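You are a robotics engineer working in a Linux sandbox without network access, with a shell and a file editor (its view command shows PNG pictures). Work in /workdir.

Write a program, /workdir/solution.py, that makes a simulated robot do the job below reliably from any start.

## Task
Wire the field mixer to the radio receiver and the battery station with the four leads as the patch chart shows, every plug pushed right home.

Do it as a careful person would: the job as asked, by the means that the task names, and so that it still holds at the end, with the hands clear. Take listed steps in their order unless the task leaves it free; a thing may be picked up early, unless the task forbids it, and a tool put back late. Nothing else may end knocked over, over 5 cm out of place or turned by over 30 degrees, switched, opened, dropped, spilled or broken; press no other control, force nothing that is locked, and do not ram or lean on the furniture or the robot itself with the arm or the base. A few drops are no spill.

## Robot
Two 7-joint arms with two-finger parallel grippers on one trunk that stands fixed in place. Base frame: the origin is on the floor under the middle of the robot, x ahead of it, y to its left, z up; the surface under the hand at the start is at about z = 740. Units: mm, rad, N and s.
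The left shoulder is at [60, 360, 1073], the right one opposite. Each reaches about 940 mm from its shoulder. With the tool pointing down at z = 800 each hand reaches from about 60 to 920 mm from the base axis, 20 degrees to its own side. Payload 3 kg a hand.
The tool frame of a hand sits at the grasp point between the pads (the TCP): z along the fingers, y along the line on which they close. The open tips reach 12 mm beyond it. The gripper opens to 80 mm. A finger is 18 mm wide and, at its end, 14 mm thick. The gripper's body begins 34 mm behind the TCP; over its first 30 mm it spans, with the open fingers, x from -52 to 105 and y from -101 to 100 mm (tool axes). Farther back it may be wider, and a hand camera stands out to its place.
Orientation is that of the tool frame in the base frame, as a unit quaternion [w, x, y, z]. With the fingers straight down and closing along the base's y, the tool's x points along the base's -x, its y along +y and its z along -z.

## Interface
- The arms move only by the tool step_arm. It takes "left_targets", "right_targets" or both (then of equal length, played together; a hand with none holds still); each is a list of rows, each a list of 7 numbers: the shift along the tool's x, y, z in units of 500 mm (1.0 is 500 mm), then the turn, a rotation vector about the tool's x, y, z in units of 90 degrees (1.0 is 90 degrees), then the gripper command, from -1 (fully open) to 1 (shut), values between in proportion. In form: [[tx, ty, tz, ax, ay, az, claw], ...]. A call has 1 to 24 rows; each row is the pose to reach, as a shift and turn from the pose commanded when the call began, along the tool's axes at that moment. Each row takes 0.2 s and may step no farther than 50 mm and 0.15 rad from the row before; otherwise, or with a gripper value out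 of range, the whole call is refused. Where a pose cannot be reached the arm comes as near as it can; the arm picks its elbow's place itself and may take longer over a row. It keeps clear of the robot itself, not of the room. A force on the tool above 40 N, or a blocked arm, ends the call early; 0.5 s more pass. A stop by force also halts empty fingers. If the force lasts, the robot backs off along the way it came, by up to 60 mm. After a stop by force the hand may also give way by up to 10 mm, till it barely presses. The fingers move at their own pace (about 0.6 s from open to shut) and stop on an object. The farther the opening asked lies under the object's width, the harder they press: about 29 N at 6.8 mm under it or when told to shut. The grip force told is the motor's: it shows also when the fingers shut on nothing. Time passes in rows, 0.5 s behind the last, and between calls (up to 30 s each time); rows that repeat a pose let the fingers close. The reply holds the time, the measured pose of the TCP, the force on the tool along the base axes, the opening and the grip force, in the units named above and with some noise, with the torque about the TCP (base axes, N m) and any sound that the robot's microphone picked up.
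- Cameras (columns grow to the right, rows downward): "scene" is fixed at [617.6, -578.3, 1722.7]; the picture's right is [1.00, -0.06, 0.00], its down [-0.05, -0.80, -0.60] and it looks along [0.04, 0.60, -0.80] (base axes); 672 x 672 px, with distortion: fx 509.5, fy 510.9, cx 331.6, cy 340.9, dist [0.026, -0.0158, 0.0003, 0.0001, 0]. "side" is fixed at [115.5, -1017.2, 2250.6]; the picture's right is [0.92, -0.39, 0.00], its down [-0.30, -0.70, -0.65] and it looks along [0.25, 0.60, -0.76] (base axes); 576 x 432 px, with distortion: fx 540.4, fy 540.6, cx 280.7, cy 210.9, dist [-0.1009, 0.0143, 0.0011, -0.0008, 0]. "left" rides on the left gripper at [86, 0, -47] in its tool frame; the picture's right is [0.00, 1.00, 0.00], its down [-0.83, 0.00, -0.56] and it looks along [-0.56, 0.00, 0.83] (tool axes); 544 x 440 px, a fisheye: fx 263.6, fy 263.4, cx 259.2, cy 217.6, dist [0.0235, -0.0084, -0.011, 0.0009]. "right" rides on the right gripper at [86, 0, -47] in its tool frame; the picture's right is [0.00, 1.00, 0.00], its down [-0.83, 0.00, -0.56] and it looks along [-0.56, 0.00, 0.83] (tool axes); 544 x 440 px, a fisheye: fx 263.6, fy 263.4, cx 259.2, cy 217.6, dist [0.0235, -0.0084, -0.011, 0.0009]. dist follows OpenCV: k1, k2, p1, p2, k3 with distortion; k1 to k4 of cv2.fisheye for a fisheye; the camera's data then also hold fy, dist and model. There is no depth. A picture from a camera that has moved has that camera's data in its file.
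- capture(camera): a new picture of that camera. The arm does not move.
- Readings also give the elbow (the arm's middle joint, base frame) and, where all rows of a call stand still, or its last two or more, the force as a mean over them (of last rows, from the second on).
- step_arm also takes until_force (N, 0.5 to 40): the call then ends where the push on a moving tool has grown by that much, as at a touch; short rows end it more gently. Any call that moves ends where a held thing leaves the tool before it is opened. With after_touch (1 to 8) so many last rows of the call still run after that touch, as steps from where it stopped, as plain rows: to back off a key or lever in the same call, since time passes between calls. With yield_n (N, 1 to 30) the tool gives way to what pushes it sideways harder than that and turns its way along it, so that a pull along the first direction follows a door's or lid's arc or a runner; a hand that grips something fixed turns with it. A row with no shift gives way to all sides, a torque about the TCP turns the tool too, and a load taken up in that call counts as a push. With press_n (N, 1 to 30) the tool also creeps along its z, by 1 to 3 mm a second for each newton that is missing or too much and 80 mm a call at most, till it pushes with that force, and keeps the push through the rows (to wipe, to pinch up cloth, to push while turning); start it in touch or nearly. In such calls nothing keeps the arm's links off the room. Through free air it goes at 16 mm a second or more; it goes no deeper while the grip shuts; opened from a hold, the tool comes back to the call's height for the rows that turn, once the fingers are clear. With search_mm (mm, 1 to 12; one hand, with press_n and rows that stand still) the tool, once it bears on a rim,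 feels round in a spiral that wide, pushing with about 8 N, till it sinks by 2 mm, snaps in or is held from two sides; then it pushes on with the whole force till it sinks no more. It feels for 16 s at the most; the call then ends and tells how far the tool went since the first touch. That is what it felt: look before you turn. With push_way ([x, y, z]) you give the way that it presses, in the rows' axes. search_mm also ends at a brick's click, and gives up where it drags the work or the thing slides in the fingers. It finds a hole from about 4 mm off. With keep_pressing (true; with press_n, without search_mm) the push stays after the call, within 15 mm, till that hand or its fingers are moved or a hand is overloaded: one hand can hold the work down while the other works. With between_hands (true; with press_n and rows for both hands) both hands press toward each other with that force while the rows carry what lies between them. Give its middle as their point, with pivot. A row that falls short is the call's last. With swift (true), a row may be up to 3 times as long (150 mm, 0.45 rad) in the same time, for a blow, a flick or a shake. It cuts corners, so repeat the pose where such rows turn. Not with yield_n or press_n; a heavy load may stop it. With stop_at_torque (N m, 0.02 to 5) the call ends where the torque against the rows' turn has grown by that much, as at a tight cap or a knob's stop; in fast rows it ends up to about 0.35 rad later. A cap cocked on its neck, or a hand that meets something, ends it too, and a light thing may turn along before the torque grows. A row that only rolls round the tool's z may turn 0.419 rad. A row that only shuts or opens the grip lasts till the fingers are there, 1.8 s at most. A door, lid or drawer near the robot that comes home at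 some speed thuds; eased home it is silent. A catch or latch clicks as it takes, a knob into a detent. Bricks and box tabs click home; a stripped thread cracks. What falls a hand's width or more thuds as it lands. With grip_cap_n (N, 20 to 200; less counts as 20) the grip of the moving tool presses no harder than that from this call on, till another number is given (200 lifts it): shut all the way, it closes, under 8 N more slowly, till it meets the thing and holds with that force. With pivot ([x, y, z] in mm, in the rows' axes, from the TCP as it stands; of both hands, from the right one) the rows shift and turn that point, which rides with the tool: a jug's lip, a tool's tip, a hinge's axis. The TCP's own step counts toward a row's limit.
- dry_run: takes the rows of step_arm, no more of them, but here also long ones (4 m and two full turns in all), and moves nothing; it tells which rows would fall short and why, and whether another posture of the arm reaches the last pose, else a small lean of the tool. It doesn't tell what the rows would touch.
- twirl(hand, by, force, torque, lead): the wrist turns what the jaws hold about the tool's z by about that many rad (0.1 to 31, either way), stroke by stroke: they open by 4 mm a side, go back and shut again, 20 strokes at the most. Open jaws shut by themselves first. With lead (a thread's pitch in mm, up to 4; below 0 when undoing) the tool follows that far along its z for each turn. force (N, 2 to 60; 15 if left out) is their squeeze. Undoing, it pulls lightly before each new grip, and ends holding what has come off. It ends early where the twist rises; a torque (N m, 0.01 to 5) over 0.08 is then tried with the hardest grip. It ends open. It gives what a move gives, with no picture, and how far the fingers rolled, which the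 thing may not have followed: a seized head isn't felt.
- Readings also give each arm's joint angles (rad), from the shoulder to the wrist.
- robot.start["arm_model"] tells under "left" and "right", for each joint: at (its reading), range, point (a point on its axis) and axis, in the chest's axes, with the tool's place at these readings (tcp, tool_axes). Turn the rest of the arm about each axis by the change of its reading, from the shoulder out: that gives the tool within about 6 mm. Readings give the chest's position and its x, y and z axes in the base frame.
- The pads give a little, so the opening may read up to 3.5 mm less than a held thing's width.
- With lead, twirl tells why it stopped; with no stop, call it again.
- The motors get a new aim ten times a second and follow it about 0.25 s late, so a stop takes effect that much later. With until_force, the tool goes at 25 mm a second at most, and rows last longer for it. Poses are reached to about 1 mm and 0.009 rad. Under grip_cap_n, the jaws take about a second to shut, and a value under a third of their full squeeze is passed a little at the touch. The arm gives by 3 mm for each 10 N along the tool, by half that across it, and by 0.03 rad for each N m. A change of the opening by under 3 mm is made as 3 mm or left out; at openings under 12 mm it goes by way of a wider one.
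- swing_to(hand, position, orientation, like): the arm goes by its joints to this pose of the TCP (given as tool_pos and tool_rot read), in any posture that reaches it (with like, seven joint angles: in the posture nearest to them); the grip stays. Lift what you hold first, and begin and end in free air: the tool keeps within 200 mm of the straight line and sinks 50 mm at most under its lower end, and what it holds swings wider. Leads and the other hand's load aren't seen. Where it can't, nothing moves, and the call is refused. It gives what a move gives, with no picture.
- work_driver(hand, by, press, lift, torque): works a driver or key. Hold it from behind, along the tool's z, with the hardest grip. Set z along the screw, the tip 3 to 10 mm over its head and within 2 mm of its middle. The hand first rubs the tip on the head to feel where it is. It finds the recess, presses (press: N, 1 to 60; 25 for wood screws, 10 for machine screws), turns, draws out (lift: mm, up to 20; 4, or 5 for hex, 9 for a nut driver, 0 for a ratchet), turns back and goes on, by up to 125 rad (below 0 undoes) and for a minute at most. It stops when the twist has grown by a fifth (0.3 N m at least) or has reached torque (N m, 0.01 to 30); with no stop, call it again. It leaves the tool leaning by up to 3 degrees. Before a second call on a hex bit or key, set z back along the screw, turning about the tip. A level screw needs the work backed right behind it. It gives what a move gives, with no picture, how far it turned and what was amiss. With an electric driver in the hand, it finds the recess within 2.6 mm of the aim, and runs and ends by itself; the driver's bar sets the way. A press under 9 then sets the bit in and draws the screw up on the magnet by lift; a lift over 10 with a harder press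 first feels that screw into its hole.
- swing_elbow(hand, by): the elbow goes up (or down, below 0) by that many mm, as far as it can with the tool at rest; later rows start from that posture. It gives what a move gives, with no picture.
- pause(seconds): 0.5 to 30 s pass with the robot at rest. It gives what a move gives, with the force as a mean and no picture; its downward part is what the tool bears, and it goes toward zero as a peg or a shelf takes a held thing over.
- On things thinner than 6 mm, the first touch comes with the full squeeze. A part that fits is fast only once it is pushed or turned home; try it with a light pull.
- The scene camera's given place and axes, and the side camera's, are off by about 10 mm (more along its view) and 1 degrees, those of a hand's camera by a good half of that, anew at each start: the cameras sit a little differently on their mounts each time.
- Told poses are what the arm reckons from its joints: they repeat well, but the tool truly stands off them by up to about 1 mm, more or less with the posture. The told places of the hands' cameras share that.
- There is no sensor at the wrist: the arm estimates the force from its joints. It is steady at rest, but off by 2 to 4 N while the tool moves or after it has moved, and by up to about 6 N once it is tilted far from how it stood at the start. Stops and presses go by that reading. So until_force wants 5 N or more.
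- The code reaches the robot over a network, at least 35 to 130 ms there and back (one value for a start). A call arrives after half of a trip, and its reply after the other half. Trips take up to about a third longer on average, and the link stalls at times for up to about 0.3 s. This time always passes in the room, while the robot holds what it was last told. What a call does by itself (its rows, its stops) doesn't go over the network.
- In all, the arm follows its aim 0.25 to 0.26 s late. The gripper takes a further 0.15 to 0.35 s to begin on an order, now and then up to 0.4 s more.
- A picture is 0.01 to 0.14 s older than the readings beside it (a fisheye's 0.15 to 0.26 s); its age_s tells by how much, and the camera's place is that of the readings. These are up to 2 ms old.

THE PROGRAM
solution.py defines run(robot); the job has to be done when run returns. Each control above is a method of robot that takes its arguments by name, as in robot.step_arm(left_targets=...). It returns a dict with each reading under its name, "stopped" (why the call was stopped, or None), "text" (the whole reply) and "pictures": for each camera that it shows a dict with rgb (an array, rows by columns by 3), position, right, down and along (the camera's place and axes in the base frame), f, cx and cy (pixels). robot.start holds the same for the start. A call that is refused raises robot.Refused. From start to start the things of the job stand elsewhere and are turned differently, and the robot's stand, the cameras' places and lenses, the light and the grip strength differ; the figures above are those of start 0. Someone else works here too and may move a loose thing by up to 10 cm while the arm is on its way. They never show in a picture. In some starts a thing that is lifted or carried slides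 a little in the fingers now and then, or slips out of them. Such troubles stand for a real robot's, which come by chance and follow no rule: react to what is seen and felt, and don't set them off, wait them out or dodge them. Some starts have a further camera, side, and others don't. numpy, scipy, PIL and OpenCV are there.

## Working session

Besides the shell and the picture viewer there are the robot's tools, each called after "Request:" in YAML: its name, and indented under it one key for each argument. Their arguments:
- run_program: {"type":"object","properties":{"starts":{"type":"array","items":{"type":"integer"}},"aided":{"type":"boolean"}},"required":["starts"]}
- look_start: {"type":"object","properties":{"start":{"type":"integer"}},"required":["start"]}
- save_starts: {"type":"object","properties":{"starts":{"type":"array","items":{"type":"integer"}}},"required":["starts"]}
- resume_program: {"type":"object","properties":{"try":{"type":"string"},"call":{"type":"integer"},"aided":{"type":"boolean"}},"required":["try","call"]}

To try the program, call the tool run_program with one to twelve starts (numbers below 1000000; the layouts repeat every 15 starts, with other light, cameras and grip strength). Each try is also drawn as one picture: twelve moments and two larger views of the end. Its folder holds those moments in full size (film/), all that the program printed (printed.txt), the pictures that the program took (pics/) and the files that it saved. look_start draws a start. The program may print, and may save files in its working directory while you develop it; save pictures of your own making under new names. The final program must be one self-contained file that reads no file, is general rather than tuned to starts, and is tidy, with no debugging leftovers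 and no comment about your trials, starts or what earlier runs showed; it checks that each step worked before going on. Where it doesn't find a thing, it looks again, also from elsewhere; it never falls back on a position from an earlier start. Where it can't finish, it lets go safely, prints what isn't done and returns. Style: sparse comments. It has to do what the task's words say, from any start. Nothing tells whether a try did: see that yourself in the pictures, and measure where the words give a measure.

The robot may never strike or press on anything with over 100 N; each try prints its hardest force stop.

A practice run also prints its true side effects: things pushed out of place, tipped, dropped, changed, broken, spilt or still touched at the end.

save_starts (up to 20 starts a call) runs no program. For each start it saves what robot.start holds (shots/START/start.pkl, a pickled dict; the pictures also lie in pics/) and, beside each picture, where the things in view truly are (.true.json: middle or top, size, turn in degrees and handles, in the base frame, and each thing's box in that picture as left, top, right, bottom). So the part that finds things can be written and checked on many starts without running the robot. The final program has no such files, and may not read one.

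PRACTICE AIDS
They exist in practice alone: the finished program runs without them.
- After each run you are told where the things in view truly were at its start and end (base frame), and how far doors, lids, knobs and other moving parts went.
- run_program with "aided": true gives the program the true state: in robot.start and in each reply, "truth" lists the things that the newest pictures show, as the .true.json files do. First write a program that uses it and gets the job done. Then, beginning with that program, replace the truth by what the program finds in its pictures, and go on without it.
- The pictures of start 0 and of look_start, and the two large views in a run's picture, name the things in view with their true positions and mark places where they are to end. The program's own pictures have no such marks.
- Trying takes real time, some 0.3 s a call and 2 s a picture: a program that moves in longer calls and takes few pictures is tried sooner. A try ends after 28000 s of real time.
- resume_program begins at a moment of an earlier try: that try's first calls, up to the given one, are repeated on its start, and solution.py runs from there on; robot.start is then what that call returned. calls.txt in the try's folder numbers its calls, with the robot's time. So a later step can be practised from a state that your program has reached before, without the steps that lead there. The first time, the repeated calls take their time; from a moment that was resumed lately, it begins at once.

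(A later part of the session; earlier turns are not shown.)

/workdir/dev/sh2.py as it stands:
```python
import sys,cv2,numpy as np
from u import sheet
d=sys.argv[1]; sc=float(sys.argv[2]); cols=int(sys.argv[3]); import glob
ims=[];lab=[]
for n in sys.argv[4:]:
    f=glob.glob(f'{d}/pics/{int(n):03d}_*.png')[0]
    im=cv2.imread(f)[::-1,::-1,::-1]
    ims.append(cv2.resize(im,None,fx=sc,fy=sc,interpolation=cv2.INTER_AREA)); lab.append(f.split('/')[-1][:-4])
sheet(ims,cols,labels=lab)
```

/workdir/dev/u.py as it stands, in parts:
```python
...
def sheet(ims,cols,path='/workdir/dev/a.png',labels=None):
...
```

Request:
run_program:
  starts: [300000,311011,322022,333033,344044,355055,366066,377077,388088,399099,410110,421121]

```text
start 300000: the program ran to its end; ended at 892 s after 485 calls; force stops 0; side effects: none; picture: runs/049_start300000/film.png
truly, at the start (base frame, mm): red lead middle [612.0, 847.0, 743.0]; red plug middle [650.0, 720.0, 747.0], turned 24.0 degrees; red plug middle [688.0, 739.0, 747.0], turned 24.0 degrees; blue lead middle [483.0, 786.0, 743.0]; blue plug middle [537.0, 665.0, 747.0], turned 32.0 degrees; blue plug middle [572.0, 688.0, 747.0], turned 32.0 degrees; yellow lead middle [852.0, -385.0, 743.0]; yellow plug middle [849.0, -261.0, 746.0], turned 173.0 degrees; yellow plug middle [891.0, -267.0, 746.0], turned 173.0 degrees; white lead middle [644.0, -413.0, 743.0]; white plug middle [671.0, -293.0, 746.0], turned 158.0 degrees; white plug middle [709.0, -309.0, 746.0], turned 158.0 degrees; battery station middle [741.0, -38.0, 797.0], turned -88.0 degrees; work board middle [647.0, 208.0, 745.0], turned -88.0 degrees
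truly, at the end (base frame, mm): red lead middle [556.0, 399.0, 780.0]; red plug middle [669.0, 504.0, 791.0], turned 100.0 degrees; red plug middle [676.0, 308.0, 791.0], turned 93.0 degrees; blue lead middle [564.0, 323.0, 770.0]; blue plug middle [672.0, 434.0, 791.0], turned 102.0 degrees; blue plug middle [680.0, 229.0, 791.0], turned 92.0 degrees; yellow lead middle [567.0, 70.0, 778.0]; yellow plug middle [680.0, -6.0, 791.0], turned 89.0 degrees; yellow plug middle [676.0, 148.0, 791.0], turned 93.0 degrees; white lead middle [581.0, 37.0, 780.0]; white plug middle [681.0, -76.0, 791.0], turned -7.0 degrees; white plug middle [676.0, 108.0, 791.0], turned 92.0 degrees; radio receiver middle [725.0, 466.0, 826.0], turned -88.0 degrees

start 311011: the program ran to its end; ended at 852 s after 480 calls; force stops 0; side effects: none; picture: runs/049_start311011/film.png
truly, at the start (base frame, mm): red lead middle [668.0, 849.0, 743.0]; red plug middle [667.0, 717.0, 747.0], turned 4.0 degrees; red plug middle [708.0, 722.0, 747.0], turned 8.0 degrees; blue lead middle [572.0, 807.0, 743.0]; blue plug middle [581.0, 667.0, 747.0], turned 4.0 degrees; blue plug middle [627.0, 695.0, 747.0], turned 7.0 degrees; yellow lead middle [882.0, -380.0, 743.0]; yellow plug middle [896.0, -256.0, 746.0], turned 165.0 degrees; yellow plug middle [936.0, -268.0, 746.0], turned 165.0 degrees; white lead middle [790.0, -411.0, 743.0]; white plug middle [724.0, -308.0, 746.0], turned -157.0 degrees; white plug middle [763.0, -292.0, 746.0], turned -157.0 degrees; battery station middle [776.0, -45.0, 797.0], turned -93.0 degrees; work board middle [703.0, 208.0, 745.0], turned -93.0 degrees; field mixer middle [788.0, 204.0, 793.0], turned -93.0 degrees; radio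 receiver middle [800.0, 459.0, 826.0], turned -93.0 degrees
truly, at the end (base frame, mm): red lead middle [630.0, 407.0, 779.0]; red plug middle [752.0, 502.0, 791.0], turned 90.0 degrees; red plug middle [741.0, 306.0, 791.0], turned 87.0 degrees; blue lead middle [630.0, 330.0, 770.0]; blue plug middle [748.0, 432.0, 791.0], turned -101.0 degrees; blue plug middle [737.0, 227.0, 791.0], turned 87.0 degrees; yellow lead middle [611.0, 78.0, 778.0]; yellow plug middle [718.0, -8.0, 791.0], turned 86.0 degrees; yellow plug middle [725.0, 147.0, 791.0], turned 88.0 degrees; white lead middle [615.0, 23.0, 777.0]; white plug middle [712.0, -77.0, 791.0], turned 81.0 degrees; white plug middle [721.0, 107.0, 791.0], turned 88.0 degrees

start 322022: the program ran to its end; ended at 866 s after 483 calls; force stops 0; side effects: none; picture: runs/049_start322022/film.png
truly, at the start (base frame, mm): red lead middle [636.0, 837.0, 743.0]; red plug middle [700.0, 721.0, 747.0], turned 36.0 degrees; red plug middle [733.0, 747.0, 747.0], turned 37.0 degrees; blue lead middle [530.0, 876.0, 743.0]; blue plug middle [525.0, 743.0, 747.0], turned 5.0 degrees; blue plug middle [566.0, 748.0, 747.0], turned 5.0 degrees; yellow lead middle [859.0, -322.0, 743.0]; yellow plug middle [851.0, -198.0, 746.0], turned 175.0 degrees; yellow plug middle [893.0, -202.0, 746.0], turned 175.0 degrees; white lead middle [722.0, -330.0, 743.0]; white plug middle [689.0, -212.0, 746.0], turned -173.0 degrees; white plug middle [730.0, -207.0, 746.0], turned -173.0 degrees; battery station middle [745.0, 11.0, 797.0], turned -90.0 degrees; radio receiver middle [745.0, 516.0, 826.0], turned -90.0 degrees; work board middle [660.0, 261.0, 745.0], turned -90.0 degrees; field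 mixer middle [745.0, 261.0, 793.0], turned -90.0 degrees
truly, at the end (base frame, mm): red lead middle [577.0, 455.0, 781.0]; red plug middle [694.0, 555.0, 791.0], turned 94.0 degrees; red plug middle [693.0, 361.0, 791.0], turned 91.0 degrees; blue lead middle [581.0, 379.0, 770.0]; blue plug middle [695.0, 485.0, 791.0], turned 98.0 degrees; blue plug middle [693.0, 281.0, 791.0], turned 89.0 degrees; yellow lead middle [584.0, 151.0, 782.0]; yellow plug middle [686.0, 48.0, 791.0], turned -82.0 degrees; yellow plug middle [685.0, 202.0, 791.0], turned 90.0 degrees; white lead middle [581.0, 73.0, 777.0]; white plug middle [683.0, -22.0, 791.0], turned 84.0 degrees; white plug middle [683.0, 161.0, 791.0], turned 90.0 degrees; radio receiver middle [748.0, 516.0, 826.0], turned -89.0 degrees

start 333033: the program ran to its end; ended at 896 s after 509 calls; force stops 0; side effects: none; picture: runs/049_start333033/film.png
truly, at the start (base frame, mm): red lead middle [637.0, 915.0, 743.0]; red plug middle [624.0, 783.0, 747.0], turned 2.0 degrees; red plug middle [666.0, 786.0, 747.0], turned 2.0 degrees; blue lead middle [489.0, 828.0, 743.0]; blue plug middle [428.0, 710.0, 747.0], turned -20.0 degrees; blue plug middle [468.0, 697.0, 747.0], turned -20.0 degrees; yellow lead middle [786.0, -275.0, 745.0]; yellow plug middle [836.0, -161.0, 746.0], turned 146.0 degrees; yellow plug middle [870.0, -185.0, 746.0], turned 147.0 degrees; white lead middle [776.0, -301.0, 744.0]; white plug middle [690.0, -211.0, 746.0], turned -147.0 degrees; white plug middle [728.0, -189.0, 746.0], turned -55.0 degrees; battery station middle [754.0, 33.0, 797.0], turned -91.0 degrees; field mixer middle [758.0, 283.0, 793.0], turned -91.0 degrees; work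 board middle [673.0, 284.0, 745.0], turned -91.0 degrees; radio receiver middle [762.0, 538.0, 826.0], turned -91.0 degrees
truly, at the end (base frame, mm): red lead middle [593.0, 480.0, 782.0]; red plug middle [708.0, 384.0, 791.0], turned 90.0 degrees; blue lead middle [596.0, 404.0, 770.0]; blue plug middle [711.0, 509.0, 791.0], turned 96.0 degrees; blue plug middle [707.0, 304.0, 791.0], turned 89.0 degrees; yellow lead middle [592.0, 148.0, 776.0]; yellow plug middle [696.0, 69.0, 791.0], turned 86.0 degrees; yellow plug middle [698.0, 224.0, 791.0], turned 89.0 degrees; white lead middle [595.0, 95.0, 776.0]; white plug middle [693.0, -1.0, 791.0], turned -89.0 degrees; white plug middle [695.0, 184.0, 791.0], turned 89.0 degrees; radio receiver middle [765.0, 538.0, 826.0], turned -91.0 degrees
Setback: the white plug has slid in the fingers.

start 344044: the program ran to its end; ended at 881 s after 508 calls; force stops 0; side effects: none; picture: runs/049_start344044/film.png
truly, at the start (base frame, mm): red lead middle [701.0, 829.0, 743.0]; red plug middle [689.0, 697.0, 747.0], turned 2.0 degrees; red plug middle [731.0, 700.0, 747.0], turned 2.0 degrees; blue lead middle [449.0, 703.0, 743.0]; blue plug middle [436.0, 571.0, 747.0], turned 2.0 degrees; blue plug middle [478.0, 574.0, 747.0], turned 2.0 degrees; yellow lead middle [772.0, -414.0, 743.0]; yellow plug middle [751.0, -291.0, 746.0], turned -179.0 degrees; yellow plug middle [793.0, -291.0, 746.0], turned -179.0 degrees; white lead middle [668.0, -407.0, 743.0]; white plug middle [642.0, -287.0, 746.0], turned -177.0 degrees; white plug middle [684.0, -286.0, 746.0], turned -177.0 degrees; battery station middle [771.0, -46.0, 797.0], turned -89.0 degrees; work board middle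 [682.0, 203.0, 745.0], turned -89.0 degrees; field mixer middle [767.0, 204.0, 793.0], turned -89.0 degrees
truly, at the end (base frame, mm): red lead middle [596.0, 397.0, 777.0]; red plug middle [712.0, 501.0, 791.0], turned 94.0 degrees; red plug middle [713.0, 303.0, 791.0], turned -77.0 degrees; blue lead middle [599.0, 324.0, 768.0]; blue plug middle [716.0, 223.0, 791.0], turned -89.0 degrees; blue plug middle [712.0, 431.0, 791.0], turned -90.0 degrees; yellow lead middle [599.0, 67.0, 778.0]; yellow plug middle [711.0, -11.0, 791.0], turned 89.0 degrees; yellow plug middle [710.0, 143.0, 791.0], turned 92.0 degrees; white lead middle [609.0, 32.0, 779.0]; white plug middle [710.0, -81.0, 791.0], turned -73.0 degrees; white plug middle [709.0, 103.0, 791.0], turned 91.0 degrees; radio receiver middle [766.0, 461.0, 826.0], turned -90.0 degrees
Setback: the blue plug has slid in the fingers.

start 355055: the program ran to its end; ended at 957 s after 550 calls; force stops 0; side effects: none; picture: runs/049_start355055/film.png
truly, at the start (base frame, mm): red lead middle [628.0, 865.0, 743.0]; red plug middle [623.0, 733.0, 747.0], turned 6.0 degrees; red plug middle [665.0, 738.0, 747.0], turned 6.0 degrees; blue lead middle [359.0, 817.0, 743.0]; blue plug middle [411.0, 695.0, 747.0], turned 31.0 degrees; blue plug middle [447.0, 717.0, 747.0], turned 31.0 degrees; yellow lead middle [804.0, -307.0, 744.0]; yellow plug middle [820.0, -188.0, 746.0], turned 163.0 degrees; yellow plug middle [862.0, -193.0, 746.0], turned 162.0 degrees; white lead middle [748.0, -322.0, 743.0]; white plug middle [730.0, -197.0, 746.0], turned 2.0 degrees; white plug middle [772.0, -206.0, 746.0], turned -1.0 degrees; battery station middle [726.0, 13.0, 797.0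], turned -93.0 degrees; work board middle [656.0, 268.0, 745.0], turned -93.0 degrees; radio receiver middle [755.0, 517.0, 826.0], turned -93.0 degrees; field mixer middle [741.0, 263.0, 793.0], turned -93.0 degrees
truly, at the end (base frame, mm): red lead middle [585.0, 464.0, 776.0]; red plug middle [707.0, 561.0, 791.0], turned 89.0 degrees; red plug middle [694.0, 364.0, 791.0], turned 87.0 degrees; blue lead middle [581.0, 396.0, 768.0]; blue plug middle [691.0, 284.0, 791.0], turned -97.0 degrees; blue plug middle [703.0, 491.0, 791.0], turned 90.0 degrees; yellow lead middle [559.0, 120.0, 774.0]; yellow plug middle [680.0, 204.0, 791.0], turned -91.0 degrees; yellow plug middle [669.0, 51.0, 791.0], turned -93.0 degrees; white lead middle [570.0, 83.0, 775.0]; white plug middle [663.0, -18.0, 791.0], turned 61.0 degrees; white plug middle [677.0, 164.0, 791.0], turned 88.0 degrees; radio receiver middle [759.0, 518.0, 826.0], turned -94.0 degrees
Setback: the yellow plug lies too close to a device.
Setback: the yellow plug is not in the fingers.
Setback: the yellow plug has slid in the fingers.

start 366066: the program ran to its end; ended at 836 s after 472 calls; force stops 0; side effects: none; picture: runs/049_start366066/film.png
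truly, at the start (base frame, mm): red lead middle [683.0, 863.0, 743.0]; red plug middle [692.0, 736.0, 747.0], turned 11.0 degrees; red plug middle [733.0, 736.0, 747.0], turned 17.0 degrees; blue lead middle [619.0, 870.0, 743.0]; blue plug middle [602.0, 738.0, 747.0], turned 0.0 degrees; blue plug middle [644.0, 740.0, 747.0], turned 2.0 degrees; yellow lead middle [823.0, -394.0, 743.0]; yellow plug middle [864.0, -276.0, 746.0], turned 153.0 degrees; yellow plug middle [901.0, -297.0, 746.0], turned 153.0 degrees; white lead middle [660.0, -417.0, 743.0]; white plug middle [658.0, -294.0, 746.0], turned 172.0 degrees; white plug middle [699.0, -301.0, 746.0], turned 172.0 degrees; radio receiver middle [725.0, 481.0, 826.0], turned -89.0 degrees; battery station middle [730.0, -24.0, 797.0], turned -89.0 degrees; work board middle [642.0, 225.0, 745.0], turned -89.0 degrees; field mixer middle [727.0, 226.0, 793.0], turned -89.0 degrees
truly, at the end (base frame, mm): red lead middle [557.0, 418.0, 780.0]; red plug middle [674.0, 521.0, 791.0], turned 94.0 degrees; red plug middle [675.0, 325.0, 791.0], turned 91.0 degrees; blue lead middle [562.0, 343.0, 770.0]; blue plug middle [674.0, 451.0, 791.0], turned 97.0 degrees; blue plug middle [676.0, 245.0, 791.0], turned 90.0 degrees; yellow lead middle [567.0, 111.0, 782.0]; yellow plug middle [670.0, 10.0, 791.0], turned -60.0 degrees; yellow plug middle [669.0, 165.0, 791.0], turned 90.0 degrees; white lead middle [562.0, 36.0, 776.0]; white plug middle [669.0, -60.0, 791.0], turned 66.0 degrees; white plug middle [667.0, 125.0, 791.0], turned 92.0 degrees; radio receiver middle [728.0, 481.0, 826.0], turned -90.0 degrees

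start 377077: the program ran to its end; ended at 839 s after 473 calls; force stops 0; side effects: none; picture: runs/049_start377077/film.png
truly, at the start (base frame, mm): red lead middle [641.0, 894.0, 743.0]; red plug middle [693.0, 772.0, 747.0], turned 31.0 degrees; red plug middle [729.0, 795.0, 747.0], turned 31.0 degrees; blue lead middle [487.0, 882.0, 743.0]; blue plug middle [489.0, 749.0, 747.0], turned 8.0 degrees; blue plug middle [530.0, 756.0, 747.0], turned 8.0 degrees; yellow lead middle [863.0, -341.0, 743.0]; yellow plug middle [816.0, -225.0, 746.0], turned -166.0 degrees; yellow plug middle [857.0, -216.0, 746.0], turned -166.0 degrees; white lead middle [718.0, -339.0, 743.0]; white plug middle [672.0, -225.0, 746.0], turned -167.0 degrees; white plug middle [713.0, -217.0, 746.0], turned -167.0 degrees; battery station middle [768.0, -5.0, 797.0], turned -89.0 degrees; field mixer middle [763.0, 245.0, 793.0], turned -89.0 degrees; work board middle [678.0, 243.0, 745.0], turned -89.0 degrees
truly, at the end (base frame, mm): red lead middle [591.0, 435.0, 781.0]; red plug middle [706.0, 539.0, 791.0], turned 107.0 degrees; red plug middle [710.0, 344.0, 791.0], turned 92.0 degrees; blue lead middle [597.0, 360.0, 770.0]; blue plug middle [707.0, 469.0, 791.0], turned 96.0 degrees; blue plug middle [711.0, 264.0, 791.0], turned 91.0 degrees; yellow lead middle [595.0, 107.0, 778.0]; yellow plug middle [708.0, 28.0, 791.0], turned 90.0 degrees; yellow plug middle [705.0, 184.0, 791.0], turned 91.0 degrees; white lead middle [604.0, 52.0, 777.0]; white plug middle [708.0, -42.0, 791.0], turned 67.0 degrees; white plug middle [703.0, 144.0, 791.0], turned 91.0 degrees; radio receiver middle [760.0, 500.0, 826.0], turned -89.0 degrees

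start 388088: the program ran to its end; ended at 808 s after 469 calls; force stops 0; side effects: none; picture: runs/049_start388088/film.png
truly, at the start (base frame, mm): red lead middle [725.0, 810.0, 743.0]; red plug middle [749.0, 680.0, 747.0], turned 18.0 degrees; red plug middle [788.0, 694.0, 747.0], turned 18.0 degrees; blue lead middle [543.0, 807.0, 743.0]; blue plug middle [492.0, 685.0, 747.0], turned -15.0 degrees; blue plug middle [532.0, 675.0, 747.0], turned -15.0 degrees; yellow lead middle [823.0, -402.0, 743.0]; yellow plug middle [804.0, -279.0, 746.0], turned -180.0 degrees; yellow plug middle [846.0, -280.0, 746.0], turned -180.0 degrees; white lead middle [676.0, -396.0, 743.0]; white plug middle [710.0, -278.0, 746.0], turned 155.0 degrees; white plug middle [747.0, -296.0, 746.0], turned 155.0 degrees; battery station middle [795.0, -55.0, 797.0], turned -92.0 degrees; field mixer middle [803.0, 195.0, 793.0], turned -92.0 degrees; work board middle [718.0, 197.0, 745.0], turned -92.0 degrees
truly, at the end (base frame, mm): red lead middle [640.0, 394.0, 780.0]; red plug middle [760.0, 491.0, 791.0], turned 93.0 degrees; red plug middle [754.0, 296.0, 791.0], turned 89.0 degrees; blue lead middle [643.0, 318.0, 770.0]; blue plug middle [758.0, 421.0, 791.0], turned 97.0 degrees; blue plug middle [752.0, 216.0, 791.0], turned 88.0 degrees; yellow lead middle [633.0, 63.0, 777.0]; yellow plug middle [737.0, -18.0, 791.0], turned 84.0 degrees; yellow plug middle [742.0, 136.0, 791.0], turned 89.0 degrees; white lead middle [635.0, 10.0, 778.0]; white plug middle [732.0, -88.0, 791.0], turned 79.0 degrees; white plug middle [738.0, 96.0, 791.0], turned 89.0 degrees

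start 399099: the program ran to its end; ended at 829 s after 468 calls; force stops 0; side effects: none; picture: runs/049_start399099/film.png
truly, at the start (base frame, mm): red lead middle [663.0, 826.0, 743.0]; red plug middle [706.0, 700.0, 747.0], turned 26.0 degrees; red plug middle [743.0, 720.0, 747.0], turned 26.0 degrees; blue lead middle [525.0, 723.0, 743.0]; blue plug middle [498.0, 593.0, 747.0], turned -4.0 degrees; blue plug middle [540.0, 591.0, 747.0], turned -4.0 degrees; yellow lead middle [829.0, -405.0, 743.0]; yellow plug middle [841.0, -280.0, 746.0], turned 166.0 degrees; yellow plug middle [882.0, -291.0, 746.0], turned 166.0 degrees; white lead middle [759.0, -357.0, 743.0]; white plug middle [759.0, -234.0, 746.0], turned 171.0 degrees; white plug middle [801.0, -241.0, 746.0], turned 171.0 degrees; radio receiver middle [814.0, 487.0, 826.0], turned -89.0 degrees; battery station middle [822.0, -18.0, 797.0], turned -89.0 degrees; work board middle [733.0, 230.0, 745.0], turned -89.0 degrees; field mixer middle [818.0, 232.0, 793.0], turned -89.0 degrees
truly, at the end (base frame, mm): red lead middle [656.0, 424.0, 779.0]; red plug middle [763.0, 525.0, 791.0], turned 116.0 degrees; red plug middle [766.0, 331.0, 791.0], turned 91.0 degrees; blue lead middle [649.0, 354.0, 767.0]; blue plug middle [767.0, 251.0, 791.0], turned -90.0 degrees; blue plug middle [764.0, 455.0, 791.0], turned 100.0 degrees; yellow lead middle [651.0, 94.0, 778.0]; yellow plug middle [763.0, 16.0, 791.0], turned 89.0 degrees; yellow plug middle [760.0, 171.0, 791.0], turned 91.0 degrees; white lead middle [659.0, 39.0, 777.0]; white plug middle [761.0, -54.0, 791.0], turned 78.0 degrees; white plug middle [758.0, 130.0, 791.0], turned 91.0 degrees
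truly, parts that move: lens case lid turns from 0 (shut) to 100 (open) degrees: 100 at the start, 100 to 100 on the way, 100 at the end

start 410110: the program ran to its end; ended at 824 s after 467 calls; force stops 0; side effects: none; picture: runs/049_start410110/film.png
truly, at the start (base frame, mm): red lead middle [646.0, 878.0, 743.0]; red plug middle [675.0, 749.0, 747.0], turned 20.0 degrees; red plug middle [714.0, 765.0, 747.0], turned 21.0 degrees; blue lead middle [576.0, 767.0, 743.0]; blue plug middle [489.0, 666.0, 747.0], turned -33.0 degrees; blue plug middle [525.0, 644.0, 747.0], turned -33.0 degrees; yellow lead middle [872.0, -298.0, 743.0]; yellow plug middle [799.0, -197.0, 746.0], turned -152.0 degrees; yellow plug middle [837.0, -179.0, 746.0], turned -152.0 degrees; white lead middle [746.0, -304.0, 743.0]; white plug middle [708.0, -188.0, 746.0], turned -171.0 degrees; white plug middle [750.0, -182.0, 746.0], turned -171.0 degrees; battery station middle [805.0, 21.0, 797.0], turned -91.0 degrees
truly, at the end (base frame, mm): red lead middle [642.0, 468.0, 781.0]; red plug middle [761.0, 567.0, 791.0], turned 91.0 degrees; red plug middle [757.0, 372.0, 791.0], turned 89.0 degrees; blue lead middle [646.0, 392.0, 770.0]; blue plug middle [760.0, 497.0, 791.0], turned 94.0 degrees; blue plug middle [756.0, 292.0, 791.0], turned 89.0 degrees; yellow lead middle [642.0, 135.0, 776.0]; yellow plug middle [746.0, 57.0, 791.0], turned 87.0 degrees; yellow plug middle [747.0, 212.0, 791.0], turned 89.0 degrees; white lead middle [638.0, 84.0, 777.0]; white plug middle [743.0, -13.0, 791.0], turned 78.0 degrees; white plug middle [745.0, 172.0, 791.0], turned 90.0 degrees

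start 421121: the program ran to its end; ended at 834 s after 468 calls; force stops 0; side effects: none; picture: runs/049_start421121/film.png
truly, at the start (base frame, mm): red lead middle [694.0, 872.0, 743.0]; red plug middle [701.0, 740.0, 747.0], turned 11.0 degrees; red plug middle [742.0, 749.0, 747.0], turned 11.0 degrees; blue lead middle [424.0, 760.0, 743.0]; blue plug middle [416.0, 628.0, 747.0], turned 4.0 degrees; blue plug middle [458.0, 632.0, 747.0], turned 4.0 degrees; yellow lead middle [813.0, -392.0, 743.0]; yellow plug middle [784.0, -270.0, 746.0], turned -175.0 degrees; yellow plug middle [826.0, -268.0, 746.0], turned -175.0 degrees; white lead middle [725.0, -398.0, 743.0]; white plug middle [652.0, -299.0, 746.0], turned -153.0 degrees; white plug middle [690.0, -280.0, 746.0], turned -153.0 degrees; battery station middle [747.0, -24.0, 797.0], turned -90.0 degrees; work board middle [661.0, 226.0, 745.0], turned -90.0 degrees; field mixer middle [746.0, 226.0, 793.0], turned -90.0 degrees; radio receiver middle [746.0, 481.0, 826.0], turned -90.0 degrees
truly, at the end (base frame, mm): red lead middle [579.0, 418.0, 775.0]; red plug middle [695.0, 521.0, 791.0], turned 97.0 degrees; red plug middle [695.0, 326.0, 791.0], turned 90.0 degrees; blue lead middle [577.0, 352.0, 768.0]; blue plug middle [695.0, 246.0, 791.0], turned -92.0 degrees; blue plug middle [695.0, 451.0, 791.0], turned 102.0 degrees; yellow lead middle [582.0, 90.0, 776.0]; yellow plug middle [687.0, 11.0, 791.0], turned 88.0 degrees; yellow plug middle [687.0, 166.0, 791.0], turned 90.0 degrees; white lead middle [587.0, 57.0, 781.0]; white plug middle [685.0, -59.0, 791.0], turned -63.0 degrees; white plug middle [685.0, 127.0, 791.0], turned 89.0 degrees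; radio receiver middle [749.0, 481.0, 826.0], turned -90.0 degrees
```

```bash
cd /workdir/dev; cat > lastchk.py <<'E'
import sys,glob,cv2,numpy as np
from u import sheet
ims=[];lab=[]
for d in sorted(glob.glob(f'../runs/{sys.argv[1]}_start*')):
    fs=sorted(glob.glob(d+'/pics/*.png'),key=lambda f:int(f.split('/')[-1].split('_')[0]))[-4:]
    for f in fs:
        im=cv2.imread(f)[::-1,::-1,::-1][150:270,170:400]
        ims.append(cv2.resize(im,None,fx=0.95,fy=0.95,interpolation=cv2.INTER_AREA)*1.3); lab.append(d.split('start')[1] if f==fs[0] else '')
sheet(ims,8,labels=lab)
E
python lastchk.py 049; cp a.png b.png; ls ../runs/049_start355055/pics | grep png | sed -n '34,62p' | tr '\n' ' '
```

```text
160_left.png 162_left.png 186_left.png 193_right.png 196_right.png 203_right.png 217_right.png 221_right.png 234_right.png 237_right.png 255_right.png 257_right.png 268_right.png 272_right.png 289_right.png 291_right.png 312_right.png 316_right.png 319_right.png 338_left.png 341_left.png 353_left.png 355_left.png 375_left.png 380_left.png 383_left.png 402_left.png 404_left.png 431_left.png 
```

View /workdir/dev/b.png

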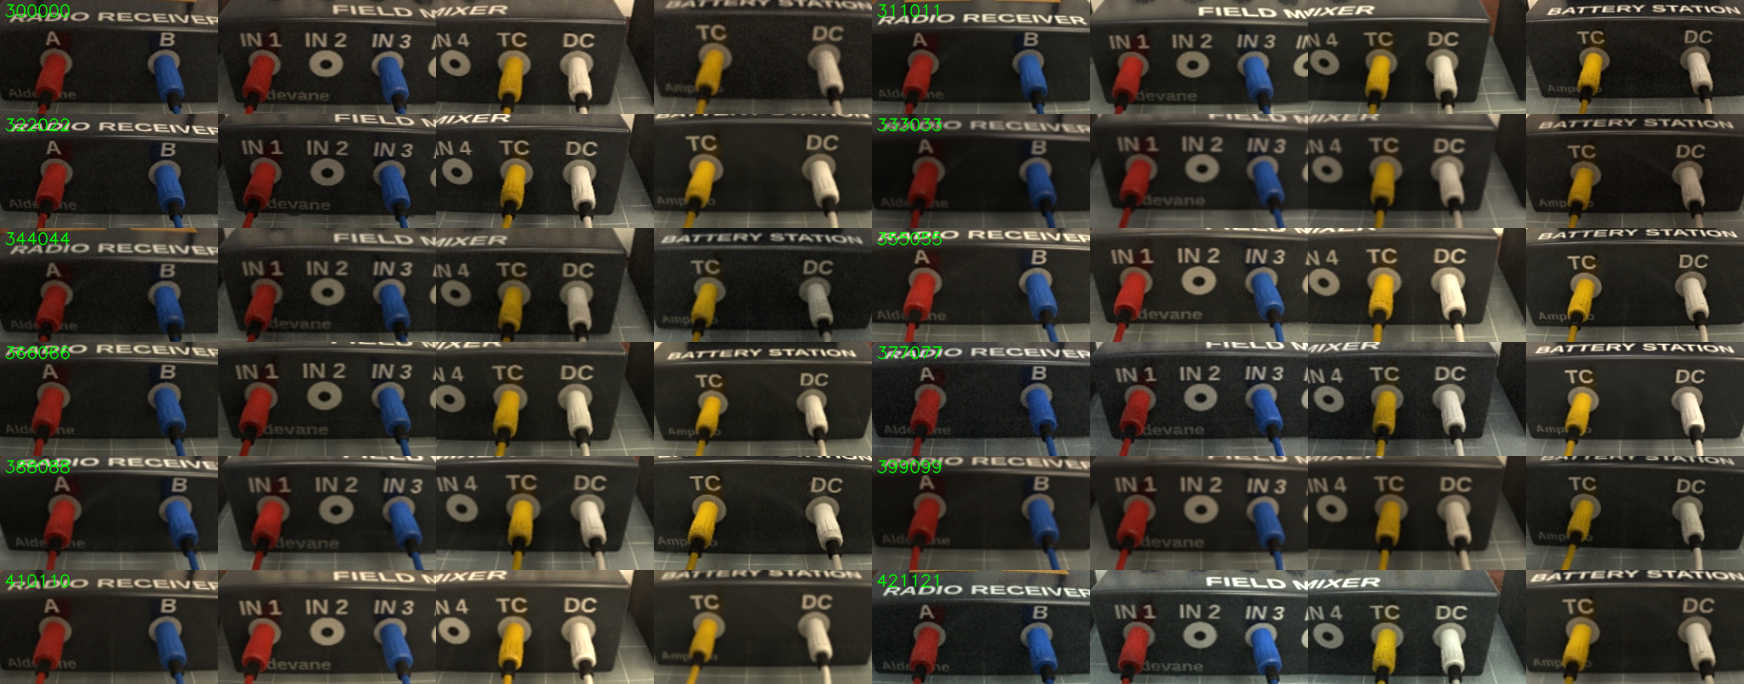

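```bash
cd /workdir/dev; python sh2.py ../runs/049_start355055 0.62 4 193 196 203 217 221 234 237 255 257 268 272 289
```

```text
(no output)
```

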